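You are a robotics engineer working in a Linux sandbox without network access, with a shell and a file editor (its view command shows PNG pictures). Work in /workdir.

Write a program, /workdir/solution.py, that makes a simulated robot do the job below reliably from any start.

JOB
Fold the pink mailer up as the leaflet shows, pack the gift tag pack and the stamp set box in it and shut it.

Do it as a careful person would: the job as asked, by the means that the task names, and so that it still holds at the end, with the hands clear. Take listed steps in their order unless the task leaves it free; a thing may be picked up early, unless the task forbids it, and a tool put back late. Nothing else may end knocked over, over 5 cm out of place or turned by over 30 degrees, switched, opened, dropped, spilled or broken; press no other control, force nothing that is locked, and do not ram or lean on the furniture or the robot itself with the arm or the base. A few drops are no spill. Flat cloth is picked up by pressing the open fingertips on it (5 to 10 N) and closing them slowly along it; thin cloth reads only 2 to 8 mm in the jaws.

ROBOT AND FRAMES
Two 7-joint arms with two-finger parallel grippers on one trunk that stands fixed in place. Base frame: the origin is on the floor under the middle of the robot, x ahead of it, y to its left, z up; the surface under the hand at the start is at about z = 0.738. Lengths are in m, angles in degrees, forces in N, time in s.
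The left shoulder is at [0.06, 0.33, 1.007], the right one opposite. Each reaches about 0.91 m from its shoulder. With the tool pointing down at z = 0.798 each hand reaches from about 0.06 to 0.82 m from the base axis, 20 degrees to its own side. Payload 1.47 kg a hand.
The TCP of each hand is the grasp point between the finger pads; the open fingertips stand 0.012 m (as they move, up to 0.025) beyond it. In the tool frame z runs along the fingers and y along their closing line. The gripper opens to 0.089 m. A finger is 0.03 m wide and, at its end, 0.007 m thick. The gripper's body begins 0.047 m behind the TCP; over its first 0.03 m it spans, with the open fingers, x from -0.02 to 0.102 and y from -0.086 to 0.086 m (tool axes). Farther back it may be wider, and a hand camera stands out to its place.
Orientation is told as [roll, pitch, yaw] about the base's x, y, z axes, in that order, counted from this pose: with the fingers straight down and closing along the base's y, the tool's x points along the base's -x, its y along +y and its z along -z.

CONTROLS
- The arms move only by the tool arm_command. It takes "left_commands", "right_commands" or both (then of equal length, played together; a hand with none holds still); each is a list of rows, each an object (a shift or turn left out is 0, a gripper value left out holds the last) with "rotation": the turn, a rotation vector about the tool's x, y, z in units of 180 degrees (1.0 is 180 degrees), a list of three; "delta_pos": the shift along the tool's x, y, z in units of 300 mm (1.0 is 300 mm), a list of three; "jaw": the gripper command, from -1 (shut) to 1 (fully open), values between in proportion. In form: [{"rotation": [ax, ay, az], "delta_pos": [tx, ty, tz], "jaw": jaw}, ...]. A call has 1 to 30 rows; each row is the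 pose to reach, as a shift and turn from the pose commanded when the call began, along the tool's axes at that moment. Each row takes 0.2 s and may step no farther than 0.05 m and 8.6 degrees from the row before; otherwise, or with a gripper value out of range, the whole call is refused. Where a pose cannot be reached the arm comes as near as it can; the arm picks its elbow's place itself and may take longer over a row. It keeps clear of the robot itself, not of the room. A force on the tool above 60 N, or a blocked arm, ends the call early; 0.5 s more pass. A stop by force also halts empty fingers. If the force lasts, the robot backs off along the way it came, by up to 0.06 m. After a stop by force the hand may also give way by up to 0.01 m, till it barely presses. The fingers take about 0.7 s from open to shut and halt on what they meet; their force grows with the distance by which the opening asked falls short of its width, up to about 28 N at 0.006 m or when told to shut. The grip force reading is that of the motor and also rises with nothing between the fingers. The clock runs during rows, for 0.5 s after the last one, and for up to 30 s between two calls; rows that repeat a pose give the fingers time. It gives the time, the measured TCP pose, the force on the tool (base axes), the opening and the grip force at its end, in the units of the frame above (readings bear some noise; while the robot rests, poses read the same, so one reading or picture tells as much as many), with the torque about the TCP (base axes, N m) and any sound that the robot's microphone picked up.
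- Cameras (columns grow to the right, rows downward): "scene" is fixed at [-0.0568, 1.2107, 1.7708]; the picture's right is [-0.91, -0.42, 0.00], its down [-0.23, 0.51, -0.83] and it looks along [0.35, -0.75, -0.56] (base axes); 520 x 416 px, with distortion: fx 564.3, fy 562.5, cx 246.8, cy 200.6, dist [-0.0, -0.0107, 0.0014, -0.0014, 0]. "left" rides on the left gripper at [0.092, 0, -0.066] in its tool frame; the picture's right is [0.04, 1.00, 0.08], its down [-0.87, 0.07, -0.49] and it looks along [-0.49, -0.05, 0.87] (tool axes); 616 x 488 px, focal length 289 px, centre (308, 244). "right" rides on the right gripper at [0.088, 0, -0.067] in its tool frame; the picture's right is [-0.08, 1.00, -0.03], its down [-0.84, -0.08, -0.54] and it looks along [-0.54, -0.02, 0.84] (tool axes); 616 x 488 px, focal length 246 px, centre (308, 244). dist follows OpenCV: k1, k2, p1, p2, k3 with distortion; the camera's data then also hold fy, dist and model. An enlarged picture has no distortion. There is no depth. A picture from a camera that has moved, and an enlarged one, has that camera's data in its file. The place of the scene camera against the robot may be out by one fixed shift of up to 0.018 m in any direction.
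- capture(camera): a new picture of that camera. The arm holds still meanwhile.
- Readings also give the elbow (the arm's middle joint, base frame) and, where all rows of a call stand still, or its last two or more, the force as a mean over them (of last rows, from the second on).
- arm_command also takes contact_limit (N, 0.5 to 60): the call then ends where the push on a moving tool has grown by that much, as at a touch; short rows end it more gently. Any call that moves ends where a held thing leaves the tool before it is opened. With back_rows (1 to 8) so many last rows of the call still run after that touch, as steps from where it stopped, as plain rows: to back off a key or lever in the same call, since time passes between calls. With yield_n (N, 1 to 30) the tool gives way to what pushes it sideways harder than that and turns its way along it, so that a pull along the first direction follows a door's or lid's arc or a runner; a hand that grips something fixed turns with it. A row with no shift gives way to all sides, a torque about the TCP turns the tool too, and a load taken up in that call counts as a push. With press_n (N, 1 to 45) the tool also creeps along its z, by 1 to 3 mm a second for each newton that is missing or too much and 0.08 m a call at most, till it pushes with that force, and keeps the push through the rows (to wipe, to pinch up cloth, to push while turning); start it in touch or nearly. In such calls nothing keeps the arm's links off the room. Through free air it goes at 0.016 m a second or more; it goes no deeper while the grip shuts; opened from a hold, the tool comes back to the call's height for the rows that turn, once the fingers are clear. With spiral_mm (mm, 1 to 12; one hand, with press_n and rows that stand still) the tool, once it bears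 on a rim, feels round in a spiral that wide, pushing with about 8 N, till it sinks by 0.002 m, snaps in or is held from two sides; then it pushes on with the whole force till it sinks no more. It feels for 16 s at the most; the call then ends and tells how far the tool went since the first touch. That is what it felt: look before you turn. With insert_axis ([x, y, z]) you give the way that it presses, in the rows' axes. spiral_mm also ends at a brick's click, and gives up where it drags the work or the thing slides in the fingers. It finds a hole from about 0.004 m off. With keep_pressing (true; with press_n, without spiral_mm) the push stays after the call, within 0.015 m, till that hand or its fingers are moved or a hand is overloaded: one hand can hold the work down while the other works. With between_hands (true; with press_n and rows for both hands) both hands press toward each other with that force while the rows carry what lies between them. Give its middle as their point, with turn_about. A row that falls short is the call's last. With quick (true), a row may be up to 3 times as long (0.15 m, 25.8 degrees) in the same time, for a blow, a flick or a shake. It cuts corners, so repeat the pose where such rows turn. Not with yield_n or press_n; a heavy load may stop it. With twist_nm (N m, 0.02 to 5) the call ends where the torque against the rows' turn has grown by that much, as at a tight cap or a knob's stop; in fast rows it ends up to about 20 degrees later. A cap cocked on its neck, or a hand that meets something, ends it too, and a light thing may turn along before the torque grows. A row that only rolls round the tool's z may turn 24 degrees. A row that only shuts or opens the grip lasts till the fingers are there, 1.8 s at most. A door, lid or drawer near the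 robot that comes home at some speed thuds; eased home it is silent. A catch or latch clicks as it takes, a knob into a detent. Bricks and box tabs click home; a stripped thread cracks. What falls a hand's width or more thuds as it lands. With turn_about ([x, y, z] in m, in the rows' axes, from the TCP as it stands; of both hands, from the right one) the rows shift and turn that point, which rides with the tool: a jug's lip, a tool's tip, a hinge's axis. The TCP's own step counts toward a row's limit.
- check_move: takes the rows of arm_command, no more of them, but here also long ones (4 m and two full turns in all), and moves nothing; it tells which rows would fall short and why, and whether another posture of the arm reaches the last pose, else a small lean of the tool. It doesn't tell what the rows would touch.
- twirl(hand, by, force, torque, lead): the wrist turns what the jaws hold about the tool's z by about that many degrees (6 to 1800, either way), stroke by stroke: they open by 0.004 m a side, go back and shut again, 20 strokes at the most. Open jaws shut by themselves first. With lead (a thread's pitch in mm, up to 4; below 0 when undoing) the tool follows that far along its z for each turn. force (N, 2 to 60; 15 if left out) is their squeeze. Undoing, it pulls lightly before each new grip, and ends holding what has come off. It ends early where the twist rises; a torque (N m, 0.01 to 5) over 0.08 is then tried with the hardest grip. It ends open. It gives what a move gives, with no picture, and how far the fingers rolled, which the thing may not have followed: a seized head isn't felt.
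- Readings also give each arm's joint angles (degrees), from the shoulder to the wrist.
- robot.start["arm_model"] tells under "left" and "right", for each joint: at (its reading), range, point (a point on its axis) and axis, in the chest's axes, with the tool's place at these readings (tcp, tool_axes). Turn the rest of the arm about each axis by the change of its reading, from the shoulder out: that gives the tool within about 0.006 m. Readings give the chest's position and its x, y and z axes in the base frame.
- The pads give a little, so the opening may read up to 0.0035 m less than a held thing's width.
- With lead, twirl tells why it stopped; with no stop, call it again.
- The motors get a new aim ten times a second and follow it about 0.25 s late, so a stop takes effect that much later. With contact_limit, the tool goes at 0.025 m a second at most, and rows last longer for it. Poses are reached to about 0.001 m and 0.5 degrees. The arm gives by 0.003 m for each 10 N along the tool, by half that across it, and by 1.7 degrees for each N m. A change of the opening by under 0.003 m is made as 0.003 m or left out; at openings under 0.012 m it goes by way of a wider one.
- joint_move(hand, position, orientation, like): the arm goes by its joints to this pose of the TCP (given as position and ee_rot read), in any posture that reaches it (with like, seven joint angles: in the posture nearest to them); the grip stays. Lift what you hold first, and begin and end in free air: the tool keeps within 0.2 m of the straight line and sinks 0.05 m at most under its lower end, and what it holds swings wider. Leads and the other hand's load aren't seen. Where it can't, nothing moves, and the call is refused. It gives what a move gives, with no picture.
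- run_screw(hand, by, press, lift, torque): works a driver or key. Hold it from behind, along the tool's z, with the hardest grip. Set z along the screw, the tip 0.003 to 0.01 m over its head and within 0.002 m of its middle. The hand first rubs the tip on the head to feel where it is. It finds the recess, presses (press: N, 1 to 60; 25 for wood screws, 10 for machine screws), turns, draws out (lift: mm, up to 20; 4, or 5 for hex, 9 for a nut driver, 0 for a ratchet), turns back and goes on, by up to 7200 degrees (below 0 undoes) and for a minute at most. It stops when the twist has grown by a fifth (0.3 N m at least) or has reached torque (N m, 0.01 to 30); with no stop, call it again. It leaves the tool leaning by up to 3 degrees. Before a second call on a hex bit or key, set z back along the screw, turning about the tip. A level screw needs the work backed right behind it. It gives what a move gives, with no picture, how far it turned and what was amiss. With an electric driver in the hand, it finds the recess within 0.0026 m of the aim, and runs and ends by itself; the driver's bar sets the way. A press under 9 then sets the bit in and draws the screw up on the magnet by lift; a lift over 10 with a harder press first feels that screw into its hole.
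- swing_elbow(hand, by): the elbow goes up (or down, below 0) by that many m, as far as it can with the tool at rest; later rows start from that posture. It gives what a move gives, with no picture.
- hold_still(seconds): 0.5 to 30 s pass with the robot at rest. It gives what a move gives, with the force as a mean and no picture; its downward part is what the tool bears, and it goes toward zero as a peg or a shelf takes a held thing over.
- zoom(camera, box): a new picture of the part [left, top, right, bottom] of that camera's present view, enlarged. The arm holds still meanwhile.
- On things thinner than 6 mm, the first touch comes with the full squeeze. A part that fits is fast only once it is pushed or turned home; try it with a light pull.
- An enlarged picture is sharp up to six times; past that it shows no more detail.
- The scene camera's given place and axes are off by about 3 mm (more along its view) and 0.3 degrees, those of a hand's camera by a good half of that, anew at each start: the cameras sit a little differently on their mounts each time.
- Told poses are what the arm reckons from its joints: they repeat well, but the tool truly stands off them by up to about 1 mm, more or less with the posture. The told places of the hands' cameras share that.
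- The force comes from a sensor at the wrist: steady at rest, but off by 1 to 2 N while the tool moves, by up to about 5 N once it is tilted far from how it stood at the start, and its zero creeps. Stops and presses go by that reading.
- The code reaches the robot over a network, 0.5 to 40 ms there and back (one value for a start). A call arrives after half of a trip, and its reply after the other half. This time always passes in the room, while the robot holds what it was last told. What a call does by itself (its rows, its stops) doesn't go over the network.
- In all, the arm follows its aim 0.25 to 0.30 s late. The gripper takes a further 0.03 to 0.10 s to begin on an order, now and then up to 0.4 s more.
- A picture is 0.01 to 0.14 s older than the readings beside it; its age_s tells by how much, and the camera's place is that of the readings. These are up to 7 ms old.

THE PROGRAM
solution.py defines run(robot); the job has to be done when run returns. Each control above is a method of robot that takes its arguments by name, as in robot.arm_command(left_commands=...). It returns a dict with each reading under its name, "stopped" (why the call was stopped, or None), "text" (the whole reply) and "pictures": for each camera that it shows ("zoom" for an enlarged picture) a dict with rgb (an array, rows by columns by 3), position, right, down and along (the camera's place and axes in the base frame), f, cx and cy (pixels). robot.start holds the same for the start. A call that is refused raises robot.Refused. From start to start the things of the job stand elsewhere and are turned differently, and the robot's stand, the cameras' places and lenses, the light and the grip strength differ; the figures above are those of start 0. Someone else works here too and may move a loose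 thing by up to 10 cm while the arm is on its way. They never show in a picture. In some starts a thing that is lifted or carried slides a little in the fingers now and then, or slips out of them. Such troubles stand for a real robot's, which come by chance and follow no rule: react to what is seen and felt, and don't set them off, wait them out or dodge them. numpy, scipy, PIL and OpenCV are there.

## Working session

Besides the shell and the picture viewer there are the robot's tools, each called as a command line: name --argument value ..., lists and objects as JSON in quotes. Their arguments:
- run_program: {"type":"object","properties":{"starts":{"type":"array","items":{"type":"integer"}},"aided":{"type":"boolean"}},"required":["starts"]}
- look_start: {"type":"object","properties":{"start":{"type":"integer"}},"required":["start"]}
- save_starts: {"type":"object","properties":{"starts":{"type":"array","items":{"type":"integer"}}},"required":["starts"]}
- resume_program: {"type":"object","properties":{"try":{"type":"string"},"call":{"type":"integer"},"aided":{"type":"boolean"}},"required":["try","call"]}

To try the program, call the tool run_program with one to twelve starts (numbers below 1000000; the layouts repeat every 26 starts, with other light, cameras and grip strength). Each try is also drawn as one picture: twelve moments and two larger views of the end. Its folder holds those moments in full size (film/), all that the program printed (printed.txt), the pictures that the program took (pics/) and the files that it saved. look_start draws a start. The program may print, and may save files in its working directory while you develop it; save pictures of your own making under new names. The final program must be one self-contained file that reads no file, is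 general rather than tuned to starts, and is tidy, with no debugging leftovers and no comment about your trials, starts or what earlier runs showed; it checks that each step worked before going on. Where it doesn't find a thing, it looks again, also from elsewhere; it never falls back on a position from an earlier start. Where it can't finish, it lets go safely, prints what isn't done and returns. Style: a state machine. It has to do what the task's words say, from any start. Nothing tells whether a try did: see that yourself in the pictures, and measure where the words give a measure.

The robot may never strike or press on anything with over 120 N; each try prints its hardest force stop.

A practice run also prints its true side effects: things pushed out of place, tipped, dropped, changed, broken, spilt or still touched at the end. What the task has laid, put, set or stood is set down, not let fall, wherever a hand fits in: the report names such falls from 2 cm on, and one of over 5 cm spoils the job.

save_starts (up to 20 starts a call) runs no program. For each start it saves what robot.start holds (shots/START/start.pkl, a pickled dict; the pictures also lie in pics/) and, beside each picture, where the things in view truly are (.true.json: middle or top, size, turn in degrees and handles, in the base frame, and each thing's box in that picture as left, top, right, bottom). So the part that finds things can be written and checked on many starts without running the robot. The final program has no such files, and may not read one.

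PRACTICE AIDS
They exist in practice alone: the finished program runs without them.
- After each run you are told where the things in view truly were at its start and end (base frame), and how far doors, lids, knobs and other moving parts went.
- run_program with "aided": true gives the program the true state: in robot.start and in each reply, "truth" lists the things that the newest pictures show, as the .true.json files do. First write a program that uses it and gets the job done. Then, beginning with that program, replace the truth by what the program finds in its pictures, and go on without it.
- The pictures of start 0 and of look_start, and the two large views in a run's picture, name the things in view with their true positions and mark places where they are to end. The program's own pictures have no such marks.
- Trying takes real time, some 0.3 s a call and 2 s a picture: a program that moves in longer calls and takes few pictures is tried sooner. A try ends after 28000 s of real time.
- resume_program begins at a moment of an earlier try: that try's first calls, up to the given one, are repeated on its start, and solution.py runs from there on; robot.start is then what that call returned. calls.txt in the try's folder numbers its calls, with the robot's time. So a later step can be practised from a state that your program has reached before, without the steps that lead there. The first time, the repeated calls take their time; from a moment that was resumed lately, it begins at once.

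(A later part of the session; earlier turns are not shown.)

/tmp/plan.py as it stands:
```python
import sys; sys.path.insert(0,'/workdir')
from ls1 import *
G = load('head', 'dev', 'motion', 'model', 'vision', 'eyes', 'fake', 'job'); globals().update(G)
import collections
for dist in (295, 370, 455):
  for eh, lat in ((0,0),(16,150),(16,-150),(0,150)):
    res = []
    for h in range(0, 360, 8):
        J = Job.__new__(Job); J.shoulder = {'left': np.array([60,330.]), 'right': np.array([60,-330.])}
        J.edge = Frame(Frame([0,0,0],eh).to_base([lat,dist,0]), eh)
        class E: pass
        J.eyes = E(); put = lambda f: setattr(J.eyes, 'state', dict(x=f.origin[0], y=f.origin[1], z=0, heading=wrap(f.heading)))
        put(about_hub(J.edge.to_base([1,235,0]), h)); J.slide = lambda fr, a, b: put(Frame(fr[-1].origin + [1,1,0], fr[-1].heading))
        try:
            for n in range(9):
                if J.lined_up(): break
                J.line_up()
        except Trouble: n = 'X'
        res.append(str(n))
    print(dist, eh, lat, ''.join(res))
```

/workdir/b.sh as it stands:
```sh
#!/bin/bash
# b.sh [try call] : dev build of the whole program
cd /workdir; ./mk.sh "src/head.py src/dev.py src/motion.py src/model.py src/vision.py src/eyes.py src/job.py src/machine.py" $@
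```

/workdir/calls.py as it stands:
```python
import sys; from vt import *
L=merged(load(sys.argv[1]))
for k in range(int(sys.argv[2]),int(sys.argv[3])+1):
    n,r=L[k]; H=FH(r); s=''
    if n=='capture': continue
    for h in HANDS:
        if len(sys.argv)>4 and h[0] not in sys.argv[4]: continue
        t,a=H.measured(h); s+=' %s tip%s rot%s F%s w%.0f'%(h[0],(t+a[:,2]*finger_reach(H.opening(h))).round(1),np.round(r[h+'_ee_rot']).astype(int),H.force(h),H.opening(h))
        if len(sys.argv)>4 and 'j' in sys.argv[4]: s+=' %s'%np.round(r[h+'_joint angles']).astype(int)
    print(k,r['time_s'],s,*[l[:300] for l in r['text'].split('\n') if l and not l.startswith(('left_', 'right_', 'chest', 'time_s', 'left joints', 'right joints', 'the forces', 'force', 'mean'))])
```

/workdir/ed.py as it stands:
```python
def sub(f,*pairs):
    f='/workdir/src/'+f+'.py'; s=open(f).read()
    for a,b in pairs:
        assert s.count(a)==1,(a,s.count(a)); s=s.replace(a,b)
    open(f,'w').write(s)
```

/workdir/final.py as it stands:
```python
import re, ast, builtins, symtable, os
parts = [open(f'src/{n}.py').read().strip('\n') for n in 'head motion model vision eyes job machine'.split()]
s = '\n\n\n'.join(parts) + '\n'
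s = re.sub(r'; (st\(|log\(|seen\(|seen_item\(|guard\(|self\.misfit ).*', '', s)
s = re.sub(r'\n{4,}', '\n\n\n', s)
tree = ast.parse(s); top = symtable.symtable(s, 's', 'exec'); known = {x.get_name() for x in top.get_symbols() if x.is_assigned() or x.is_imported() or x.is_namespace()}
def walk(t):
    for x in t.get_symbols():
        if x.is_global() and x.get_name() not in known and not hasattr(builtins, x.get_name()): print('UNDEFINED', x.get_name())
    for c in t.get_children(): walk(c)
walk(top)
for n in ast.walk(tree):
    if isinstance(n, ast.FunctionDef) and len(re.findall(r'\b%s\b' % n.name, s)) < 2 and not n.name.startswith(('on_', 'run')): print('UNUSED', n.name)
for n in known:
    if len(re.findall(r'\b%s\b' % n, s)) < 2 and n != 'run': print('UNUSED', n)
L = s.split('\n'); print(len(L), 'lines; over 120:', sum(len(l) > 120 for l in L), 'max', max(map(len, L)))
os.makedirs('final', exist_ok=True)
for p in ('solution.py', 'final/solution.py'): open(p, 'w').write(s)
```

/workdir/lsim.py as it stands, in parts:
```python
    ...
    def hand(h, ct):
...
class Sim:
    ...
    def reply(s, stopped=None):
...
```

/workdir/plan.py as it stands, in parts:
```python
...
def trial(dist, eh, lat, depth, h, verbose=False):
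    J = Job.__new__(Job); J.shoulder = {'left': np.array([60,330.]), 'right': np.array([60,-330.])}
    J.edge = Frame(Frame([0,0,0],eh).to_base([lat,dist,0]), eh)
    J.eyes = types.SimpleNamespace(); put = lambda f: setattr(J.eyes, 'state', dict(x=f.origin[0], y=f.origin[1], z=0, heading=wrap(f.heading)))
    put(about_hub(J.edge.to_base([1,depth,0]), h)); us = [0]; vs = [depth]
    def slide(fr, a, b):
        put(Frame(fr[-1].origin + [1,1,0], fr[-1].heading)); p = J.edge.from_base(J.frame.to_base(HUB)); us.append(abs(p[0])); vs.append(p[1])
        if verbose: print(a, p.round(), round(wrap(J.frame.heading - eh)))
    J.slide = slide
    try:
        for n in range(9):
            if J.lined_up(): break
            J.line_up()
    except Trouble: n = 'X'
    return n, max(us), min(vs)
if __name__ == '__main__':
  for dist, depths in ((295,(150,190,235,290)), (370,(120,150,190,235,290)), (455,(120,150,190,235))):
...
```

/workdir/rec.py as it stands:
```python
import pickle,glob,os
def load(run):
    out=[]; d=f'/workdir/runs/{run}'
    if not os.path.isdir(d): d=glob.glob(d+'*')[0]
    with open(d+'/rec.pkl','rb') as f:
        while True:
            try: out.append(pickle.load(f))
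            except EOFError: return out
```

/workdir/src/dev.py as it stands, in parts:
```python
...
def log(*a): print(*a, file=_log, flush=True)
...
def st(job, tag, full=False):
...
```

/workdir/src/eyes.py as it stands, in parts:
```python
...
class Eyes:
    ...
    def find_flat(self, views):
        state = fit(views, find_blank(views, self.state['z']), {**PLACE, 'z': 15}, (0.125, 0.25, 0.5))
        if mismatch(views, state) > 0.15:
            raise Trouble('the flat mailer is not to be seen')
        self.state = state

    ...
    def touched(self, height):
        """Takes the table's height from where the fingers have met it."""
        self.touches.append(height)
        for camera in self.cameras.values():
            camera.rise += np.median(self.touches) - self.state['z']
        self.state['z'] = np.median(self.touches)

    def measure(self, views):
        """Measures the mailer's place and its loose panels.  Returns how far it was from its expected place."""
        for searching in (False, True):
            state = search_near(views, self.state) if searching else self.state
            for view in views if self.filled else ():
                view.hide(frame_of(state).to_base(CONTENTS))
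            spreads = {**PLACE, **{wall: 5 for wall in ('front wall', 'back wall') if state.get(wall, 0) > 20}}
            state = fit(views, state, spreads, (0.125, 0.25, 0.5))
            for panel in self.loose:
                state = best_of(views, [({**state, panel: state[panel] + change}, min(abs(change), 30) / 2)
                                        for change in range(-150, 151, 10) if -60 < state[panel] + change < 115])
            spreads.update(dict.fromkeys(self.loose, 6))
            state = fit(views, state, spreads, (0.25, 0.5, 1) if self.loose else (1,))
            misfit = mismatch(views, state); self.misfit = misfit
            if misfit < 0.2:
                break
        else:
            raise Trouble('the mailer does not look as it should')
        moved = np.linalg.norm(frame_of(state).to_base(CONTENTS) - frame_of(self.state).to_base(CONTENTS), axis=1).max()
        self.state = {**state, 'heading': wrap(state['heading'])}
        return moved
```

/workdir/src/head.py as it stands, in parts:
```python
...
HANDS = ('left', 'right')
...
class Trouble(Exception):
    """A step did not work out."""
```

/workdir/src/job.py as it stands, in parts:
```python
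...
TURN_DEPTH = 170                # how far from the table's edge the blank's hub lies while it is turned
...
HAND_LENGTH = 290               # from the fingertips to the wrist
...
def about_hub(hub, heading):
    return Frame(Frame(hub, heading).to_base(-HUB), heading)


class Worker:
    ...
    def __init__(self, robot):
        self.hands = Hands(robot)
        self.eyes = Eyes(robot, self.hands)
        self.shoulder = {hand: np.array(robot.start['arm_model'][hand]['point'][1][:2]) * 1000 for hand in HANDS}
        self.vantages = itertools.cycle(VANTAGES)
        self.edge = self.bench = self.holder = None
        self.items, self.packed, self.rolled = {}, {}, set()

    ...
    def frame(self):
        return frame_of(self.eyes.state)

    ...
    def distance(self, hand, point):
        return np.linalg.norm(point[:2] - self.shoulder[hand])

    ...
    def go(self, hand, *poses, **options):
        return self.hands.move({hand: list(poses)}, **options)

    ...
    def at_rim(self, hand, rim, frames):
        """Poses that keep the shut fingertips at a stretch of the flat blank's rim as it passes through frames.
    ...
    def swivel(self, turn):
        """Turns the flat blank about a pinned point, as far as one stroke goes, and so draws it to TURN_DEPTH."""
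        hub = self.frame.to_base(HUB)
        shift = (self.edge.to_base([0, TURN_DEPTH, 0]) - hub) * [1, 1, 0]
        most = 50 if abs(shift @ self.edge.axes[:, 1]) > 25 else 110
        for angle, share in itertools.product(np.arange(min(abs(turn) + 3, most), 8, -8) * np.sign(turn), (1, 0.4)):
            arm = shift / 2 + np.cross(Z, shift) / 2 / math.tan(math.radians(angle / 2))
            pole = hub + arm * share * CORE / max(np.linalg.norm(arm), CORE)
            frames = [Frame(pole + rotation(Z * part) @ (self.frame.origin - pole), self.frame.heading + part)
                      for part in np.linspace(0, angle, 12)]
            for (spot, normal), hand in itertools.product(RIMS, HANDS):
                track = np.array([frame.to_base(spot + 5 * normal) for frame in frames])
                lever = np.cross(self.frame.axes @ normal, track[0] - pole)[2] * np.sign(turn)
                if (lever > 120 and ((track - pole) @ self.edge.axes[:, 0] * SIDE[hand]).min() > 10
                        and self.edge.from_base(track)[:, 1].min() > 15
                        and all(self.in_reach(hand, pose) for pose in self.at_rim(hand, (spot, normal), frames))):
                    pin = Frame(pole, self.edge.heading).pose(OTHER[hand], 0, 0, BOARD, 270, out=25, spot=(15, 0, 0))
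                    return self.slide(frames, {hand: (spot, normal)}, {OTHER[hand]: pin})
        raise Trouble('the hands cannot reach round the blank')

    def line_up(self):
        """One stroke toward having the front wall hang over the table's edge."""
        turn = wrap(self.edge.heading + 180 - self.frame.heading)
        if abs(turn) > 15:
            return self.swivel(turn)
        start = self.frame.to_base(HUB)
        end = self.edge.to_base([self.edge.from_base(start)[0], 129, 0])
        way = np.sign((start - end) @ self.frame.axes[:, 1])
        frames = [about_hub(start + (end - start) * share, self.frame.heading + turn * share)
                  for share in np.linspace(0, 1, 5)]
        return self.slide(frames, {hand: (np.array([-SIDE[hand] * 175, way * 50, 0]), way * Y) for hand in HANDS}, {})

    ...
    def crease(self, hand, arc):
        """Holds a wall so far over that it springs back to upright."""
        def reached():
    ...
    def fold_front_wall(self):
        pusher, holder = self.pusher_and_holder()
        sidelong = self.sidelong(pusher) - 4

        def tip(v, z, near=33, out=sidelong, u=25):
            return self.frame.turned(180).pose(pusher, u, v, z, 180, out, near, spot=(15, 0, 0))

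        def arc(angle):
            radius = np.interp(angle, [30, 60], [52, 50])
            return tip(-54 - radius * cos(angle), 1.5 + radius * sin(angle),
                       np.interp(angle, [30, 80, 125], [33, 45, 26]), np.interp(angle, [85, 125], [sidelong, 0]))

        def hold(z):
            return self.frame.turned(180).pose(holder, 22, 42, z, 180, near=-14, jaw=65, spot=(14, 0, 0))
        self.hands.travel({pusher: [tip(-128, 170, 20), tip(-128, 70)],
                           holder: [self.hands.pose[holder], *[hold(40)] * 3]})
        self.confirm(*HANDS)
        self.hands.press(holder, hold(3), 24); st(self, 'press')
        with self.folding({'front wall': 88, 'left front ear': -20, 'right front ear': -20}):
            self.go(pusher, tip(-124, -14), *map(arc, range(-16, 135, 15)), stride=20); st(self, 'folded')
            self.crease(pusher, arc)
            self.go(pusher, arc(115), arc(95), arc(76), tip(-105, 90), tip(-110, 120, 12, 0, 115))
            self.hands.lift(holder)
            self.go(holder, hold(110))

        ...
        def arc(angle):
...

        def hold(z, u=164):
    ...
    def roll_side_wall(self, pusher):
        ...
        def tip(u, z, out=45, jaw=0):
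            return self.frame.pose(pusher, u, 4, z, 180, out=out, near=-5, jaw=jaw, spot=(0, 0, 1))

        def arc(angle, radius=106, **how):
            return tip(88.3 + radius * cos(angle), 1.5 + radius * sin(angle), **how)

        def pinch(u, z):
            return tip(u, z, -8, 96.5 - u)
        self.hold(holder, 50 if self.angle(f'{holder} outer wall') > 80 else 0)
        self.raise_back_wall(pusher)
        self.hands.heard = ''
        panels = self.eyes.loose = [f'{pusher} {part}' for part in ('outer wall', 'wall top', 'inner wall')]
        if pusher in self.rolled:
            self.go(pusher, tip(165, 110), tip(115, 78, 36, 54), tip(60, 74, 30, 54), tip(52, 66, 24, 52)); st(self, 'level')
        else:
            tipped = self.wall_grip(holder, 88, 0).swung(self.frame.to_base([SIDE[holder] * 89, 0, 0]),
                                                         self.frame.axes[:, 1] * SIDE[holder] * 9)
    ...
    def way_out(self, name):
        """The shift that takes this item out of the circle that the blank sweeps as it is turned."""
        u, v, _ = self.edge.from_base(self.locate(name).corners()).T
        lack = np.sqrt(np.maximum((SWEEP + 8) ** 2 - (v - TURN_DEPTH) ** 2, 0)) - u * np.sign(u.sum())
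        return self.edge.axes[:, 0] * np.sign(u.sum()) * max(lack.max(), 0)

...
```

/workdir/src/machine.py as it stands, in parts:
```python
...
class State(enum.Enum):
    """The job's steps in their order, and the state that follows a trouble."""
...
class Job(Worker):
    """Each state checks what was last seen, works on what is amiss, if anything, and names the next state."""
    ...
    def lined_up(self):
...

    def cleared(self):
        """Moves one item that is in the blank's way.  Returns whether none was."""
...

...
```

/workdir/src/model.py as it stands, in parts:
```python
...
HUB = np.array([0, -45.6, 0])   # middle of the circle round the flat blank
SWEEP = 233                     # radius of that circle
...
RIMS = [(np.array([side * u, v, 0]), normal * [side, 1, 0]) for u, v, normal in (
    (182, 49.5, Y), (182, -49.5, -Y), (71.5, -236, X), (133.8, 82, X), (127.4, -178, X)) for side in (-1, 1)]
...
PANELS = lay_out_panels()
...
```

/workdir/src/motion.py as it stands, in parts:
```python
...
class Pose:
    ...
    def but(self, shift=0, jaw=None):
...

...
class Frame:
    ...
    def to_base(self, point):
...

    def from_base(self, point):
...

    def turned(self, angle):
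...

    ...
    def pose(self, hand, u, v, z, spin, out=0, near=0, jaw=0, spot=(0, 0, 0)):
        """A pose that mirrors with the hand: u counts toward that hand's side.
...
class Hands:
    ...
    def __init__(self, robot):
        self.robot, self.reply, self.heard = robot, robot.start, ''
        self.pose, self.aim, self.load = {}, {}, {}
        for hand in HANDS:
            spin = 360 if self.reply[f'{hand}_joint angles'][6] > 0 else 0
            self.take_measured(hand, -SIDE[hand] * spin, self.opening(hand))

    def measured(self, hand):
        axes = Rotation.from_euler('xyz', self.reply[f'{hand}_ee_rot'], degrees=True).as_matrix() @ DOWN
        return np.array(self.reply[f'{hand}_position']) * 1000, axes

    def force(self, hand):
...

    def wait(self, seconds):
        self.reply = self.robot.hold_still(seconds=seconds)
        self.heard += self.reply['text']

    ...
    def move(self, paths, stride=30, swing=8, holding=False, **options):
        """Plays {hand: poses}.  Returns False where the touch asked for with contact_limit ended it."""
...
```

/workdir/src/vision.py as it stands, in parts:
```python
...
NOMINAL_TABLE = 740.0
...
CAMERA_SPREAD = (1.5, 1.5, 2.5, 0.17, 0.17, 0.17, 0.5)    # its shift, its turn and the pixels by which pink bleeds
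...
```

```bash
cd /workdir; cat > items.py <<'E'
"""true moves of the items and the mailer's jumps in a dev run"""
import sys; sys.path.insert(0,'/workdir')
from rec import load
import numpy as np
for run in sys.argv[1:]:
    L=load(run)
    for name in ('gift tag pack','stamp set box'):
        last=None; out=[]; li=0
        for i,(n,r) in enumerate(L):
            if isinstance(r,str): continue
            for x in r.get('truth',[]):
                if x['name']==name:
                    p=np.array(x['centre'])*1000
                    if last is None or np.linalg.norm(p-last)>4: out.append('%d-%d:(%.0f %.0f %.0f)'%(li,i,*p)); last=p
                    li=i
        print(run,name[:5],*out[:9])
E
python3 items.py 064_start18 054_start26 054_start27 054_start28 054_start29 054_start35 051_start11; python3 calls.py 064_start18 9 18 r; python3 calls.py 065_start18 144 148 rj
```

```text
064_start18 gift  0-0:(541 344 751)
064_start18 stamp 0-0:(570 -285 751) 13-14:(573 -309 758) 14-15:(574 -308 751) 146-147:(570 -276 758) 147-148:(566 -272 751)
054_start26 gift  0-0:(430 -350 747) 16-17:(426 -372 754) 17-18:(427 -373 747) 167-168:(431 -372 758) 168-169:(429 -369 747) 228-229:(493 -115 828) 231-232:(492 -116 823) 232-233:(492 -116 752) 286-287:(513 21 751)
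054_start26 stamp 0-0:(556 264 747) 270-271:(506 -20 831) 271-272:(491 -49 825) 274-275:(492 -48 820) 275-276:(492 -49 753) 286-287:(512 90 750) 311-312:(465 -186 750) 320-321:(489 -47 750) 334-335:(494 -46 750)
054_start27 gift  0-0:(514 158 748) 14-15:(525 202 756) 15-16:(527 204 748) 214-215:(501 -55 826) 217-218:(501 -54 821) 218-219:(501 -54 755) 219-220:(501 -53 751) 250-251:(528 84 753) 274-275:(531 81 751)
054_start27 stamp 0-0:(399 -398 748) 233-234:(480 -119 825) 236-237:(479 -120 820) 237-238:(479 -119 755) 249-250:(481 -120 751) 250-251:(506 17 753) 274-275:(510 15 751) 275-276:(442 -255 753) 284-285:(473 -118 751)
054_start28 gift  0-0:(545 209 752) 222-223:(486 -90 830) 225-226:(488 -90 826) 226-227:(488 -90 760) 227-228:(488 -90 755) 260-261:(511 46 757) 287-288:(457 -229 757) 296-297:(485 -91 756) 308-309:(482 -88 755)
054_start28 stamp 0-0:(476 -396 753) 14-15:(475 -403 760) 15-16:(475 -402 753) 162-163:(484 -378 761) 163-164:(481 -372 753) 244-245:(475 -154 830) 247-248:(475 -156 825) 248-249:(474 -157 761) 249-250:(473 -157 756)
054_start29 gift  0-0:(447 398 753) 186-187:(482 110 834) 189-190:(480 112 828) 190-191:(480 111 760) 191-192:(480 112 756) 219-220:(514 -25 757) 230-231:(514 -28 760) 231-232:(513 -28 756) 244-245:(443 248 757)
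054_start29 stamp 0-0:(597 -212 753) 204-205:(494 50 836) 207-208:(498 52 831) 208-209:(498 52 766) 209-210:(497 51 756) 219-220:(530 -86 757) 230-231:(531 -89 760) 231-232:(530 -90 756) 244-245:(460 186 757)
054_start35 gift  0-0:(519 318 756) 181-182:(496 49 835) 184-185:(495 49 831) 185-186:(498 49 761) 214-215:(513 -89 760) 238-239:(517 -88 759) 239-240:(479 189 760) 248-249:(496 49 760) 263-264:(502 48 759)
054_start35 stamp 0-0:(607 -276 755) 199-200:(503 -17 836) 202-203:(502 -18 832) 203-204:(501 -18 763) 204-205:(501 -18 758) 214-215:(516 -158 760) 239-240:(482 119 760) 248-249:(498 -21 760) 263-264:(504 -22 758)
051_start11 gift  0-0:(494 -499 746) 187-188:(468 -171 824) 190-191:(466 -172 820) 191-192:(466 -172 753) 192-193:(466 -173 749) 220-221:(499 -38 751) 246-247:(502 -40 749) 247-248:(429 -309 750) 257-258:(464 -173 749)
051_start11 stamp 0-0:(610 163 745) 205-206:(480 -105 824) 208-209:(480 -103 818) 209-210:(481 -104 753) 210-211:(480 -104 748) 220-221:(513 32 750) 247-248:(444 -239 749) 257-258:(479 -103 748) 272-273:(488 -103 748)
9 13.7  r tip[ 566.3 -282.9  811.6] rot[   0   -5 -102] F[ 0.2 -0.1  0.4] w71
11 14.8  r tip[ 567.4 -285.2  772.2] rot[   0   -5 -102] F[ 0.2 -0.1  0.1] w71
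12 16.2  r tip[ 568.  -287.1  752.5] rot[   0   -5 -102] F[-0.1 -0.7  0.2] w71
13 17.7  r tip[ 567.5 -285.9  750.8] rot[   0   -5 -103] F[ 0.1 -0.2  0.3] w44
14 18.8  r tip[ 572.7 -310.9  756.9] rot[   0   -5 -103] F[ 0.  -0.4 -0.6] w44
15 20.1  r tip[ 572.8 -310.5  750.1] rot[   0   -5 -103] F[-0.2 -0.2  0.6] w44 stopped in row 3 (right hand): the force on the tool changed by as much as was asked; the commanded pose now lies on the row's line, as far along as the tool got
16 22.3  r tip[ 572.5 -310.3  850.7] rot[   0   -5 -103] F[0.  0.  0.1] w50
18 24.9  r tip[ 551.2 -130.1  945. ] rot[  0 -20 102] F[-0.5  0.5  0.1] w0
144 213.3  r tip[ 434.5 -210.   870.4] rot[ -55    0 -169] F[-1.3  1.4 -0.3] w0 [-20   8   9 132  51  75 -52]
145 215.6  r tip[ 468.2 -207.4  871.8] rot[ -55    0 -169] F[-0.9  1.2 -0.4] w0 [-19  13  10 126  50  75 -49]
146 226.0  r tip[ 564.5 -254.9  761.2] rot[ -36   -5 -169] F[-0.8  1.2  2.3] w0 [-12  34   7 105  34  61 -36] stops so far: 1, the hardest at 60 N stopped in row 7 (right hand): the force on the tool passed its limit at 60 N (the readings are from after the stop); the commanded pose is now the measured one
147 227.4  r tip[ 564.5 -254.9  761.3] rot[ -36   -5 -169] F[-0.7  1.3  2.3] w0 [-12  34   7 105  34  61 -36] stops so far: 1, the hardest at 60 N
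148 228.5  r tip[ 564.1 -254.9  761.1] rot[ -36   -5 -169] F[-0.7  1.3  1.8] w0 [-12  34   7 105  34  61 -36] stops so far: 1, the hardest at 60 N
```

```bash
cd /workdir && grep -n "touched\|rise\b\|\.touches" src/{motion,vision,eyes,job,machine,dev}.py *.py | cut -c1-170; grep -n "def slide" -A20 src/job.py; grep -n "def crease" -A16 src/job.py; grep -n "def on_line_up" -A26 src/machine.py; cat runs/063_start17/calls.txt | sed -n 200,240p | tr '\n' ';'; ls runs/063_start17/pics | grep png | tr '\n' ' '
```

```text
src/vision.py:31:        self.hand, self.neutral, self.error, self.rise = hand, None, np.zeros(len(CAMERA_SPREAD)), 0
src/vision.py:39:        self.told = (np.array(picture['position']) * 1000 + Z * camera.rise,
src/eyes.py:76:        self.state, self.touches, self.loose, self.filled = {'z': NOMINAL_TABLE}, [], [], False
src/eyes.py:102:    def touched(self, height):
src/eyes.py:104:        self.touches.append(height)
src/eyes.py:106:            camera.rise += np.median(self.touches) - self.state['z']
src/eyes.py:107:        self.state['z'] = np.median(self.touches)
src/job.py:139:        self.eyes.touched(min(height.values())); log('touched', *['%.1f' % h for h in height.values()])
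cal.py:7:    E.edge = find_edge(V[:2], frame_of(E.state).to_base(HUB)); E.calibrate(V); e = err(E.state, T); E.touched(T['z'])
solution.py:409:        self.hand, self.neutral, self.error, self.rise = hand, None, np.zeros(len(CAMERA_SPREAD)), 0
solution.py:417:        self.told = (np.array(picture['position']) * 1000 + Z * camera.rise,
solution.py:681:        self.state, self.touches, self.loose, self.filled = {'z': NOMINAL_TABLE}, [], [], False
solution.py:707:    def touched(self, height):
solution.py:709:        self.touches.append(height)
solution.py:711:            camera.rise += np.median(self.touches) - self.state['z']
solution.py:712:        self.state['z'] = np.median(self.touches)
solution.py:875:        self.eyes.touched(min(height.values())); log('touched', *['%.1f' % h for h in height.values()])
solution.py:1435:        job = JOB[0]; job.eyes.touches = []; job.eyes.touched(742.4); job.edge.origin[2] = job.bench.origin[2] = 742.4
128:    def slide(self, frames, rims, pins):
129-        """Pushes the flat blank through these frames by its rim, {hand: stretch}, pinned by {hand: pose}."""
130-        paths = {hand: self.at_rim(hand, rim, frames) for hand, rim in rims.items()}
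131-        beside = {hand: paths[hand][0].but(self.frame.axes @ rims[hand][1] * 8 + Z * 7) for hand in rims}
132-        self.hands.travel({hand: [pose.but(Z * 100)] * 3 for hand, pose in {**beside, **pins}.items()})
133-        self.confirm(*HANDS)
134-        for hand, pose in pins.items():
135-            self.hands.press(hand, pose, 7)
136-        self.hands.move({hand: [pose] for hand, pose in beside.items()})
137-        self.hands.move({hand: [pose] * 8 for hand, pose in beside.items()}, press_n=4)
138-        height = {hand: (pose.point - pose.tcp + self.hands.pose[hand].tcp)[2] for hand, pose in beside.items()}
139-        self.eyes.touched(min(height.values())); log('touched', *['%.1f' % h for h in height.values()])
140-        self.edge.origin[2] = self.bench.origin[2] = self.frame.origin[2]
141-        self.hands.move({hand: [pose.but(Z * (height[hand] - pose.point[2])) for pose in path + path[-1:]]
142-                         for hand, path in paths.items()}, stride=8, press_n=4); st(self, 'slid %.0f %s' % (frames[-1].heading - frames[0].heading, {h: n[0][:2] for h, n in rims.items()}))
143-        self.hands.lift(*HANDS)
144-        self.eyes.expect(frames[-1])
145-        self.watch()
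146-
147-    def swivel(self, turn):
148-        """Turns the flat blank about a pinned point, as far as one stroke goes, and so draws it to TURN_DEPTH."""
184:    def crease(self, hand, arc):
185-        """Holds a wall so far over that it springs back to upright."""
186-        def reached():
187-            tcp, axes = self.hands.measured(hand)
188-            return 180 - math.degrees(math.asin(min((self.frame.from_base(tcp + axes @ [15, 0, 24])[2] - 2.8) / 50, 1)))
189-        for depth in (2, 4, 5, 6, 7, 8, 9, 10):
190-            self.go(hand, arc(min(reached() + 5, 150)).but(-Z * depth))
191-            if reached() > 149 or np.linalg.norm(self.hands.force(hand)) > 32:
192-                break
193-        if reached() < 135:
194-            raise Trouble('the wall did not fold over')
195-        self.hands.wait(7); st(self, 'held %.0f' % reached())
196-        self.go(hand, arc(reached()), arc(130), stride=8)
197-
198-    def sidelong(self, hand):
199-        """The lean that keeps the wrist of a hand at the table's edge between the bases of the arms."""
200-        return SIDE[hand] * np.clip(self.edge.to_base([0, -180, 0])[1] * 0.15, -24, 24)
44:    def on_line_up(self):
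45-        if self.lined_up():
46-            return State.FRONT_WALL
47-        if self.cleared():
48-            self.line_up()
49-        return State.LINE_UP
50-
51-    def on_front_wall(self):
52-        if self.angle('front wall') > 72:
53-            return State.BACK_WALL
54-        if not self.lined_up():
55-            return State.LINE_UP
56-        self.fold_front_wall()
57-        return State.FRONT_WALL
58-
59-    def on_back_wall(self):
60-        if self.angle('back wall') > 78:
61-            return State.EARS
62-        if abs(wrap(self.edge.heading - self.frame.heading)) < 6 and 22 < self.overhang(-273) < 85:
63-            self.fold_back_wall()
64-        else:
65-            self.turn_round()
66-        return State.BACK_WALL
67-
68-    def on_ears(self):
69-        for hand in self.nearer_first(self.bench.origin)[::-1]:
70-            if min(self.angle(f'{hand} front ear'), self.angle(f'{hand} back ear')) < 55:
200 310.6 s capture;201 310.7 s capture;202 311.6 s arm_command;203 315.9 s arm_command;204 318.1 s arm_command;205 320.3 s arm_command;206 320.3 s capture;207 321.9 s arm_command;208 322.8 s swing_elbow;209 324.0 s joint_move;210 324.0 s capture;211 324.1 s capture;212 326.0 s arm_command;213 327.5 s arm_command;214 327.5 s capture;215 329.1 s arm_command;216 330.9 s arm_command;217 332.1 s arm_command;218 333.2 s arm_command;219 334.4 s arm_command;220 335.5 s arm_command;221 336.9 s arm_command;222 338.1 s arm_command;223 339.3 s arm_command;224 341.3 s arm_command;225 341.3 s capture;226 341.3 s capture;227 343.6 s arm_command;228 343.6 s capture;229 345.2 s arm_command;230 345.3 s capture;231 345.3 s capture;232 347.6 s arm_command;233 347.7 s capture;234 347.7 s capture;235 349.9 s arm_command;236 352.3 s arm_command;237 352.3 s capture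;238 353.3 s arm_command;239 354.7 s arm_command;240 356.2 s arm_command;000_left.png 000_right.png 000_scene.png 003_left.png 004_right.png 007_left.png 008_right.png 011_left.png 012_right.png 024_left.png 025_right.png 027_left.png 028_right.png 038_left.png 039_right.png 042_left.png 043_right.png 050_left.png 051_right.png 054_left.png 055_right.png 071_left.png 072_right.png 076_left.png 077_right.png 084_left.png 085_right.png 088_left.png 089_right.png 110_left.png 111_right.png 113_left.png 114_right.png 118_right.png 130_right.png 133_left.png 134_right.png 137_left.png 138_right.png 141_left.png 153_left.png 155_left.png 184_left.png 187_left.png 188_right.png 190_left.png 191_right.png 194_right.png 218_right.png 220_right.png 223_left.png 224_right.png 228_left.png 232_right.png 234_left.png 235_left.png 241_left.png 245_left.png 246_right.png 249_right.png 261_left.png 262_right.png 264_left.png 266_left.png 267_right.png 269_left.png 270_right.png 273_right.png 278_left.png 280_right.png 281_right.png 286_right.png 289_left.png 290_right.png 292_left.png 293_right.png 296_left.png 303_left.png 305_left.png 312_left.png 316_left.png 317_right.png 319_left.png 320_right.png 323_right.png 331_right.png 333_right.png 336_left.png 337_right.png 339_left.png 356_left.png 357_right.png 
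```

```bash
cd /workdir && cat > psheet.py <<'E'
"""psheet.py RUN cols scale names... -> pics/m.png from a run's saved pictures"""
import sys, cv2, numpy as np
run, cols, sc = sys.argv[1], int(sys.argv[2]), float(sys.argv[3]); I=[]
for n in sys.argv[4:]:
    im = cv2.resize(cv2.imread(f'/workdir/runs/{run}/pics/{n}.png'), None, fx=sc, fy=sc, interpolation=cv2.INTER_AREA); cv2.putText(im, n, (4,14), 0, .5, (0,0,255), 1); I.append(im)
while len(I) % cols: I.append(I[0]*0)
cv2.imwrite('/workdir/pics/m.png', np.vstack([np.hstack(I[i:i+cols]) for i in range(0,len(I),cols)]))
E
grep capture runs/063_start17/calls.txt | awk '{print $1}' | tr '\n' ' '; python3 psheet.py 063_start17 3 0.6 228_left 246_right 249_right 262_right 270_right 273_right
```

```text
3 4 6 7 9 10 19 20 22 23 31 32 34 35 41 42 44 45 58 59 62 63 69 70 72 73 90 91 93 94 97 107 110 111 113 114 117 127 129 154 157 158 160 161 164 185 187 190 191 194 198 200 201 206 210 211 214 225 226 228 230 231 233 234 237 241 243 244 249 251 252 254 255 258 264 266 273 276 277 279 280 283 290 292 295 296 298 314 315 
```

View /workdir/pics/m.png

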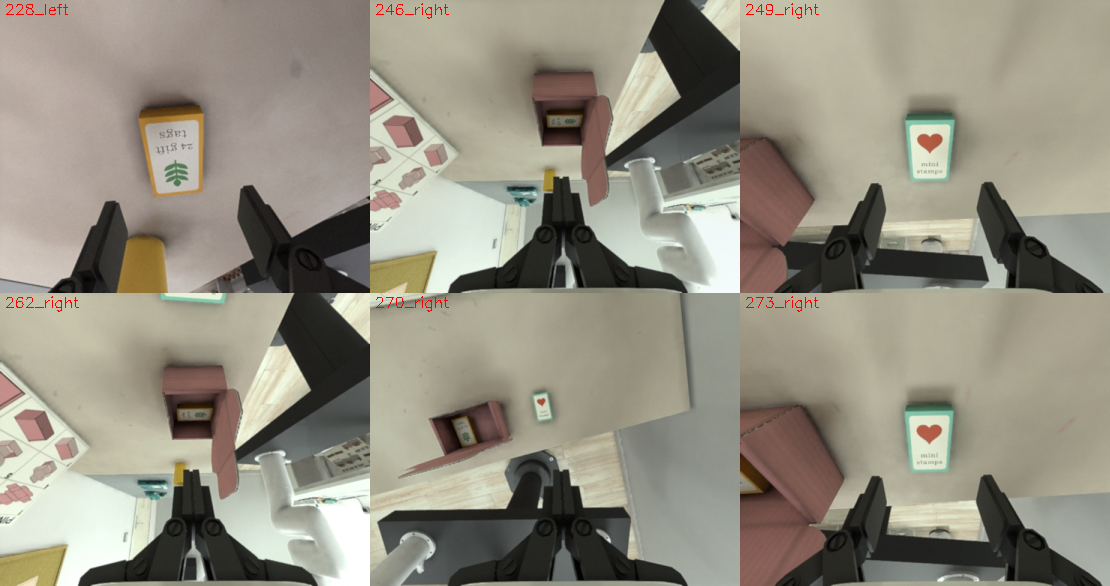

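```bash
cd /workdir && python3 psheet.py 063_start17 4 0.5 004_right 012_right 025_right 039_right 051_right 085_right 188_right 224_right
```

```text
(no output)
```

View /workdir/pics/m.png

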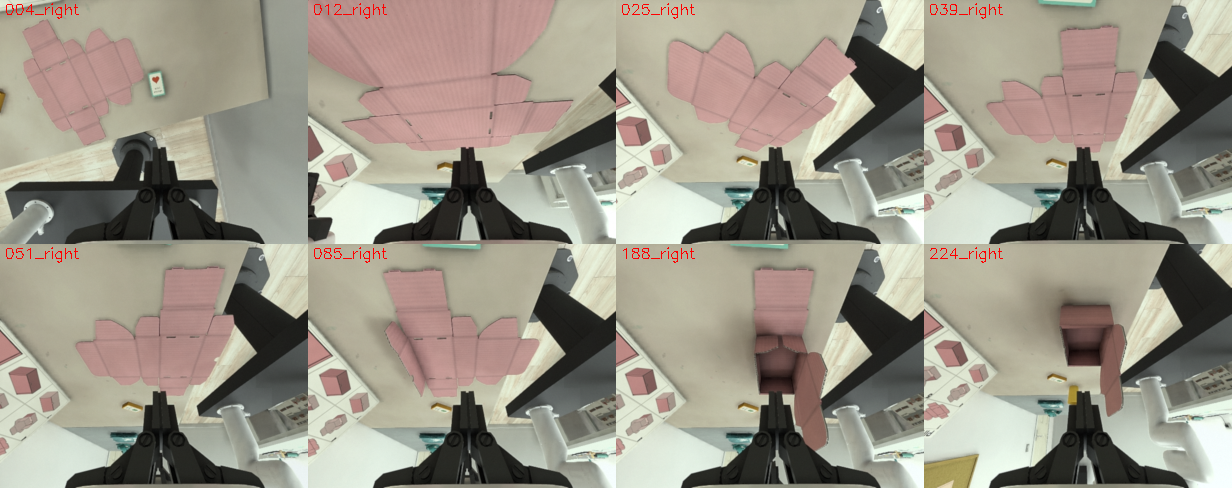

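View /workdir/runs/063_start17/film.png

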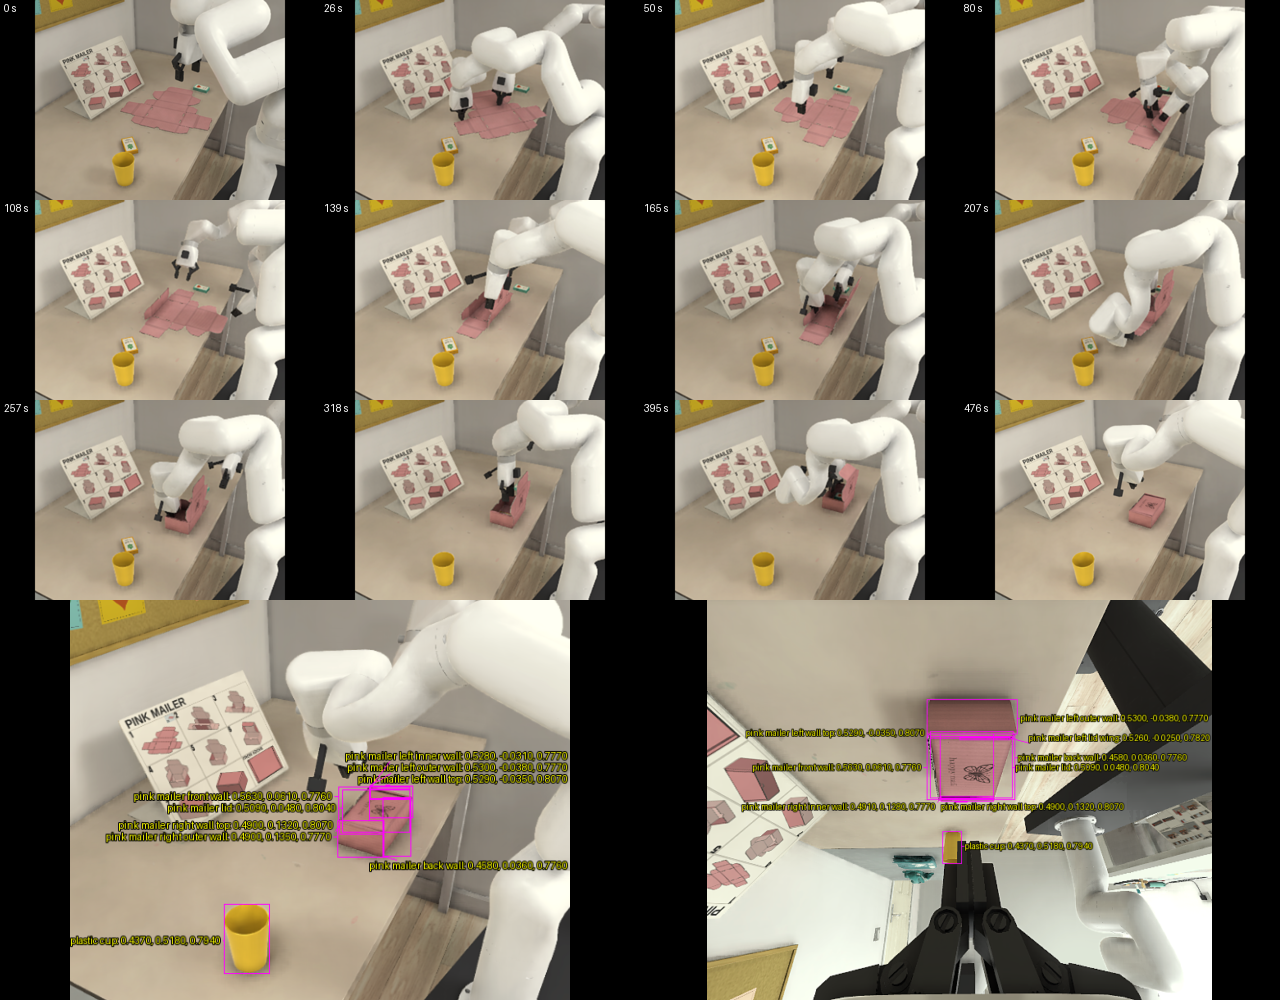

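```bash
cd /workdir && python3 - <<'E'
from ed import sub
sub('vision',("self.hand, self.neutral, self.error, self.rise = hand, None, np.zeros(len(CAMERA_SPREAD)), 0","self.hand, self.neutral, self.error = hand, None, np.zeros(len(CAMERA_SPREAD))"),
("""        self.told = (np.array(picture['position']) * 1000 + Z * camera.rise,
                     np.array([picture[axis] for axis in ('right', 'down', 'along')]))""",
"""        self.told = np.array(picture['position']) * 1000, np.array([picture[key] for key in ('right', 'down', 'along')])"""))
s=open('src/eyes.py').read(); a=s.index('    def touched(self'); b=s.index('    def measure(self'); open('src/eyes.py','w').write(s[:a]+s[b:])
sub('eyes',("self.state, self.touches, self.loose, self.filled = {'z': NOMINAL_TABLE}, [], [], False","self.state, self.loose, self.filled = {'z': NOMINAL_TABLE, **dict.fromkeys(PANELS, 0)}, [], False"),
("""            raise Trouble('the flat mailer is not to be seen')
        self.state = state""","""            raise Trouble('the flat mailer is not to be seen')
        self.state.update(state)"""))
sub('motion',("""        self.pose, self.aim, self.load = {}, {}, {}
""","""        self.pose, self.aim, self.load = {}, {}, {}
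        self.height_error, self.have_touched = dict.fromkeys(HANDS, 0), set()
"""),
("""        return np.array(self.reply[f'{hand}_position']) * 1000, axes
""","""        return np.array(self.reply[f'{hand}_position']) * 1000 - Z * self.height_error[hand], axes
"""),
("""    def wait(self, seconds):""",'''    def touched(self, hand, height):
        """Corrects a hand that met the table at this height over it, and the other one till it has felt for itself."""
        for each in {hand} | set(HANDS) - self.have_touched:
            self.height_error[each] += height
            self.pose[each] = self.pose[each].but(-Z * height)
            self.aim[each] = self.aim[each][0] - Z * height, self.aim[each][1]
        self.have_touched.add(hand)

    def wait(self, seconds):'''))
s=open('src/job.py').read(); a=s.index("        height = {hand: (pose.point - pose.tcp"); b=s.index("; st(self, 'slid")
s=s[:a]+"""        for hand, pose in beside.items():
            self.hands.touched(hand, self.frame.from_base(pose.point - pose.tcp + self.hands.pose[hand].tcp)[2]); log('touched', hand[0], '%.1f' % (self.frame.origin[2] + self.hands.height_error[hand]))
        self.hands.move({hand: path + path[-1:] for hand, path in paths.items()}, stride=8, press_n=4)"""+s[b:]
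open('src/job.py','w').write(s)
sub('job',("np.sign(turn), (1, 0.4)):","np.sign(turn), (1, 0.4, 0)):"),
("""        for angle, share in itertools.product(np.arange(min(abs(turn) + 3, most), 8, -8) * np.sign(turn), (1, 0.4, 0)):""",
"""        angles = np.arange(min(abs(turn) + 3, most), 8, -8) * np.sign(turn)
        for angle, share in itertools.product(angles, (1, 0.4, 0)):"""),
("self.hold(holder, 50 if self.angle(f'{holder} outer wall') > 80 else 0)","self.hold(holder, 50 if self.angle(f'{holder} outer wall') > 80 else 25)"),
('''The shift that takes this item out of the circle that the blank sweeps as it is turned.''','''The shift that takes this item out of the room that the blank sweeps as it is turned and pushed.'''),
("""        lack = np.sqrt(np.maximum((SWEEP + 8) ** 2 - (v - TURN_DEPTH) ** 2, 0)) - u * np.sign(u.sum())""",
"""        lack = np.sqrt(np.maximum((SWEEP + 8) ** 2 - (v - np.clip(v, 100, 200)) ** 2, 0)) - u * np.sign(u.sum())"""),
('''    def crease(self, hand, arc):
        """Holds a wall so far over that it springs back to upright."""''','''    def crease(self, hand, arc, wall):
        """Holds a wall so far over that it springs back to upright, and farther each time that it has not."""'''),
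("""        for depth in (2, 4, 5, 6, 7, 8, 9, 10):
            self.go(hand, arc(min(reached() + 5, 150)).but(-Z * depth))
            if reached() > 149 or np""","""        goal = self.overfold[wall] = self.overfold.get(wall, 146) + 4
        for depth in (2, 4, 5, 6, 7, 8, 9, 10):
            self.go(hand, arc(min(reached() + 5, goal)).but(-Z * depth))
            if reached() > goal or np"""),
("self.items, self.packed, self.rolled = {}, {}, set()","self.items, self.packed, self.overfold, self.rolled = {}, {}, {}, set()"))
s=open('src/job.py').read()
s=s.replace("self.crease(pusher, arc)","self.crease(pusher, arc, 'front wall')",1).replace("self.crease(pusher, arc)","self.crease(pusher, arc, 'back wall')",1); open('src/job.py','w').write(s)
sub('machine',("""        if self.lined_up():
            return State.FRONT_WALL
        if self.cleared():
            self.line_up()
        return State.LINE_UP
""","""        if self.cleared():
            if self.lined_up() and self.hands.have_touched == set(HANDS):
                return State.FRONT_WALL
            self.line_up()
        return State.LINE_UP
"""),
("if self.angle('back wall') > 78:","if self.angle('back wall') > (85 if self.overfold.get('back wall', 0) < 156 else 78):"))
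E
grep -n "def let_go" -A12 src/job.py; python3 final.py; python3 plan.py | grep X
```

```text
536:    def let_go(self):
537-        """Puts back what is carried, opens the fingers and draws both hands back and up."""
538-        for hand, taken in list(self.hands.load.items()):
539-            if self.hands.opening(hand) > taken.jaw + 1:
540-                raised = self.hands.pose[hand].but(Z * (taken.point[2] + 80 - self.hands.pose[hand].point[2]))
541-                self.go(hand, raised, self.past_the_wing(raised, taken), taken.but(Z * 80), taken.but(Z * 25))
542-                self.set_down(hand, taken)
543-        self.hands.load, self.holder = {}, None
544-        for hand in HANDS:
545-            self.hands.draw_back(hand, self.frame.origin[2] + 200)
546-
547-
UNDEFINED z
UNDEFINED jaw
UNDEFINED near
1376 lines; over 120: 0 max 120
295 150  16 -150 3XXXXXX33333222222222111122222222222233333333 u1 v130
295 190  16 -150 3444X4333222222222222111122222222222333333333 u1 v130
370 120  16 -150 433XXXX44333333222221111122222233333333333334 u1 v120
455 120  16  150 533333344333333222221111122222233333XXXX44445 u2 v120
455 150  16  150 4333333222222222222221111222222222233X4444444 u1 v130
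455 150   0  150 33333333X222222222222111122222222222222333333 u2 v130
```

```bash
cd /workdir && python3 - <<'E'
from ed import sub
sub('job',("        goal = self.overfold[wall] = self.overfold.get(wall, 146) + 4\n","        goal = self.overfold[wall]\n"),
("        self.hands.wait(7);","        self.overfold[wall] += 3\n        self.hands.wait(7);"),
("self.items, self.packed, self.overfold, self.rolled = {}, {}, {}, set()","self.items, self.packed, self.rolled = {}, {}, set()\n        self.overfold = {'front wall': 149, 'back wall': 150.5}"))
sub('machine',("(85 if self.overfold.get('back wall', 0) < 156 else 78)","(85 if self.overfold['back wall'] < 158 else 78)"))
E
python3 final.py >/dev/null; cat > /tmp/why.py <<'E'
import sys; sys.path.insert(0,'/workdir')
import plan; from plan import *
old=Job.swivel
def sw(self,turn):
    try: return old(self,turn)
    except Trouble:
        hub=self.frame.to_base(HUB); print('stuck turn %.0f depth %.0f'%(turn,self.edge.from_base(hub)[1]))
        frames=[about_hub(hub,self.frame.heading+p) for p in np.linspace(0,15*np.sign(turn),12)]
        for (spot,normal) in RIMS:
            track=np.array([f.to_base(spot+5*normal) for f in frames]); lever=np.cross(self.frame.axes@normal,track[0]-hub)[2]*np.sign(turn)
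            if lever>0:
                e=self.edge.from_base(track); print('   ',spot[:2],'u%.0f..%.0f v%.0f..%.0f'%(e[0,0],e[-1,0],e[0,1],e[-1,1]),*['%s %.0f..%.0f'%(h[0],*[self.distance(h,p.point-p.axes[:,2]*HAND_LENGTH) for p in np.array(self.at_rim(h,(spot,normal),frames))[[0,-1]]]) for h in HANDS])
        raise
Job.swivel=sw
for a in ((295,16,-150,150,16+16),(295,16,-150,190,32+16),(370,16,-150,120,32+16),(455,16,150,150,37*8+16),(455,0,150,150,64)): print(a); trial(*a)
E
python3 /tmp/why.py; grep -h "^edge" runs/0{42,43,47,51,54,64}_*/log.txt | sort -u | tr '\n' ';'
```

```text
(295, 16, -150, 150, 32)
stuck turn 142 depth 171
    [-182.    49.5] u-206..-190 v138..86 l 272..222 r 738..697
    [182.  -49.5] u148..116 v276..311 l 524..532 r 711..746
    [ -71.5 -236. ] u56..105 v-26..-4 l 259..311 r 518..500
    [133.8  82. ] u30..-19 v357..359 l 518..504 r 731..761
    [-127.4 -178. ] u-24..25 v-15..-14 l 203..240 r 590..555
(295, 16, -150, 190, 48)
stuck turn 134 depth 171
    [-182.    49.5] u-199..-176 v110..61 l 245..197 r 717..672
    [182.  -49.5] u132..95 v296..326 l 529..534 r 732..757
    [ -71.5 -236. ] u83..129 v-16..12 l 287..339 r 506..497
    [133.8  82. ] u4..-45 v360..354 l 511..493 r 748..772
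    [-127.4 -178. ] u3..51 v-16..-9 l 221..262 r 570..541
(370, 16, -150, 120, 48)
stuck turn 130 depth 132
    [-182.    49.5] u-194..-168 v57..10 l 267..222 r 724..677
    [182.  -49.5] u124..85 v266..293 l 563..567 r 767..791
    [ -71.5 -236. ] u97..140 v-49..-18 l 321..373 r 526..525
    [133.8  82. ] u-8..-57 v321..312 l 542..522 r 784..805
    [-127.4 -178. ] u16..64 v-54..-44 l 256..297 r 582..558
(455, 16, 150, 150, 312)
stuck turn -116 depth 150
    [182.   49.5] u171..134 v30..-10 l 670..636 r 511..480
    [-182.   -49.5] u-87..-42 v310..327 l 718..724 r 758..756
    [  71.5 -236. ] u-137..-171 v-2..39 l 444..457 r 602..654
    [-133.8   82. ] u55..100 v331..311 l 722..735 r 735..709
    [ 127.4 -178. ] u-60..-104 v-27..-5 l 484..470 r 542..581
(455, 0, 150, 150, 64)
stuck turn 116 depth 150
    [-182.    49.5] u-169..-132 v30..-10 l 531..530 r 532..481
    [182.  -49.5] u89..44 v310..327 l 815..801 r 692..686
    [ -71.5 -236. ] u139..173 v-2..39 l 733..755 r 412..453
    [133.8  82. ] u-53..-98 v331..311 l 747..708 r 671..670
    [-127.4 -178. ] u62..106 v-27..-5 l 673..700 r 401..416
edge [ 302.1 -156.7  738.6] -5.0;edge [ 307.5 -153.9  744.4] -5.5;edge [ 307.6 -153.9  744.5] -5.5;edge [ 346.8 -129.3  747.2] -8.5;edge [ 371.2 -110.8  737.8] -14.5;edge [269.2 158.  741.3] 15.5;edge [300.4  32.1 749.2] 14.5;edge [300.8  30.6 748.7] 15.0;edge [319.  -45.  737.1] -13.0;edge [322.6 -49.9 738.6] -12.5;edge [328.6 -97.3 743.9] -10.5;edge [329.8 -54.5 737.2] -10.0;edge [332.  -56.9 738.5] -9.5;edge [332.1 -96.  751.2] -11.0;edge [356.7  -4.  750.6] 7.0;edge [361.6  -0.3 751.3] 7.0;edge [366.9 -57.8 744.3] 11.5;edge [370.4 113.7 739.1] 9.5;edge [376.5  -1.3 745.9] -9.0;
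```

```bash
cd /workdir && python3 - <<'E'
from ed import sub
sub('job',("""        raise Trouble('the hands cannot reach round the blank')""","""        self.barred_way = np.sign(turn)
        raise Trouble('the hands cannot reach round the blank this way')"""),
("""            return self.swivel(turn)
""","""            return self.swivel(turn - 360 * self.barred_way if turn * self.barred_way > 45 else turn)
"""),
("self.items, self.packed, self.rolled = {}, {}, set()","self.items, self.packed, self.rolled, self.barred_way = {}, {}, set(), 0"))
s=open('plan.py').read()
s=s.replace("""    try:
        for n in range(9):
            if J.lined_up(): break
            J.line_up()
    except Trouble: n = 'X'
""","""    J.barred_way = 0; fails = 0
    for n in range(10):
        if J.lined_up(): break
        try: J.line_up()
        except Trouble: fails += 1
    else: n = 'X'
    if fails and n != 'X': n = 'L'
""")
open('plan.py','w').write(s)
E
python3 final.py | tail -1; python3 plan.py | grep "[XL]"; ./b.sh
```

```text
1379 lines; over 120: 0 max 120
295 150  16 -150 3LLLLLL33333222222222111122222222222233333333 u1 v130
295 190  16 -150 3444L4333222222222222111122222222222333333333 u1 v130
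370 120  16 -150 433LLLL44333333222221111122222233333333333334 u1 v120
455 120  16  150 533333344333333222221111122222233333LLLL44445 u2 v120
455 150  16  150 4333333222222222222221111222222222233L4444444 u1 v130
455 150   0  150 33333333L222222222222111122222222222222333333 u2 v130
```

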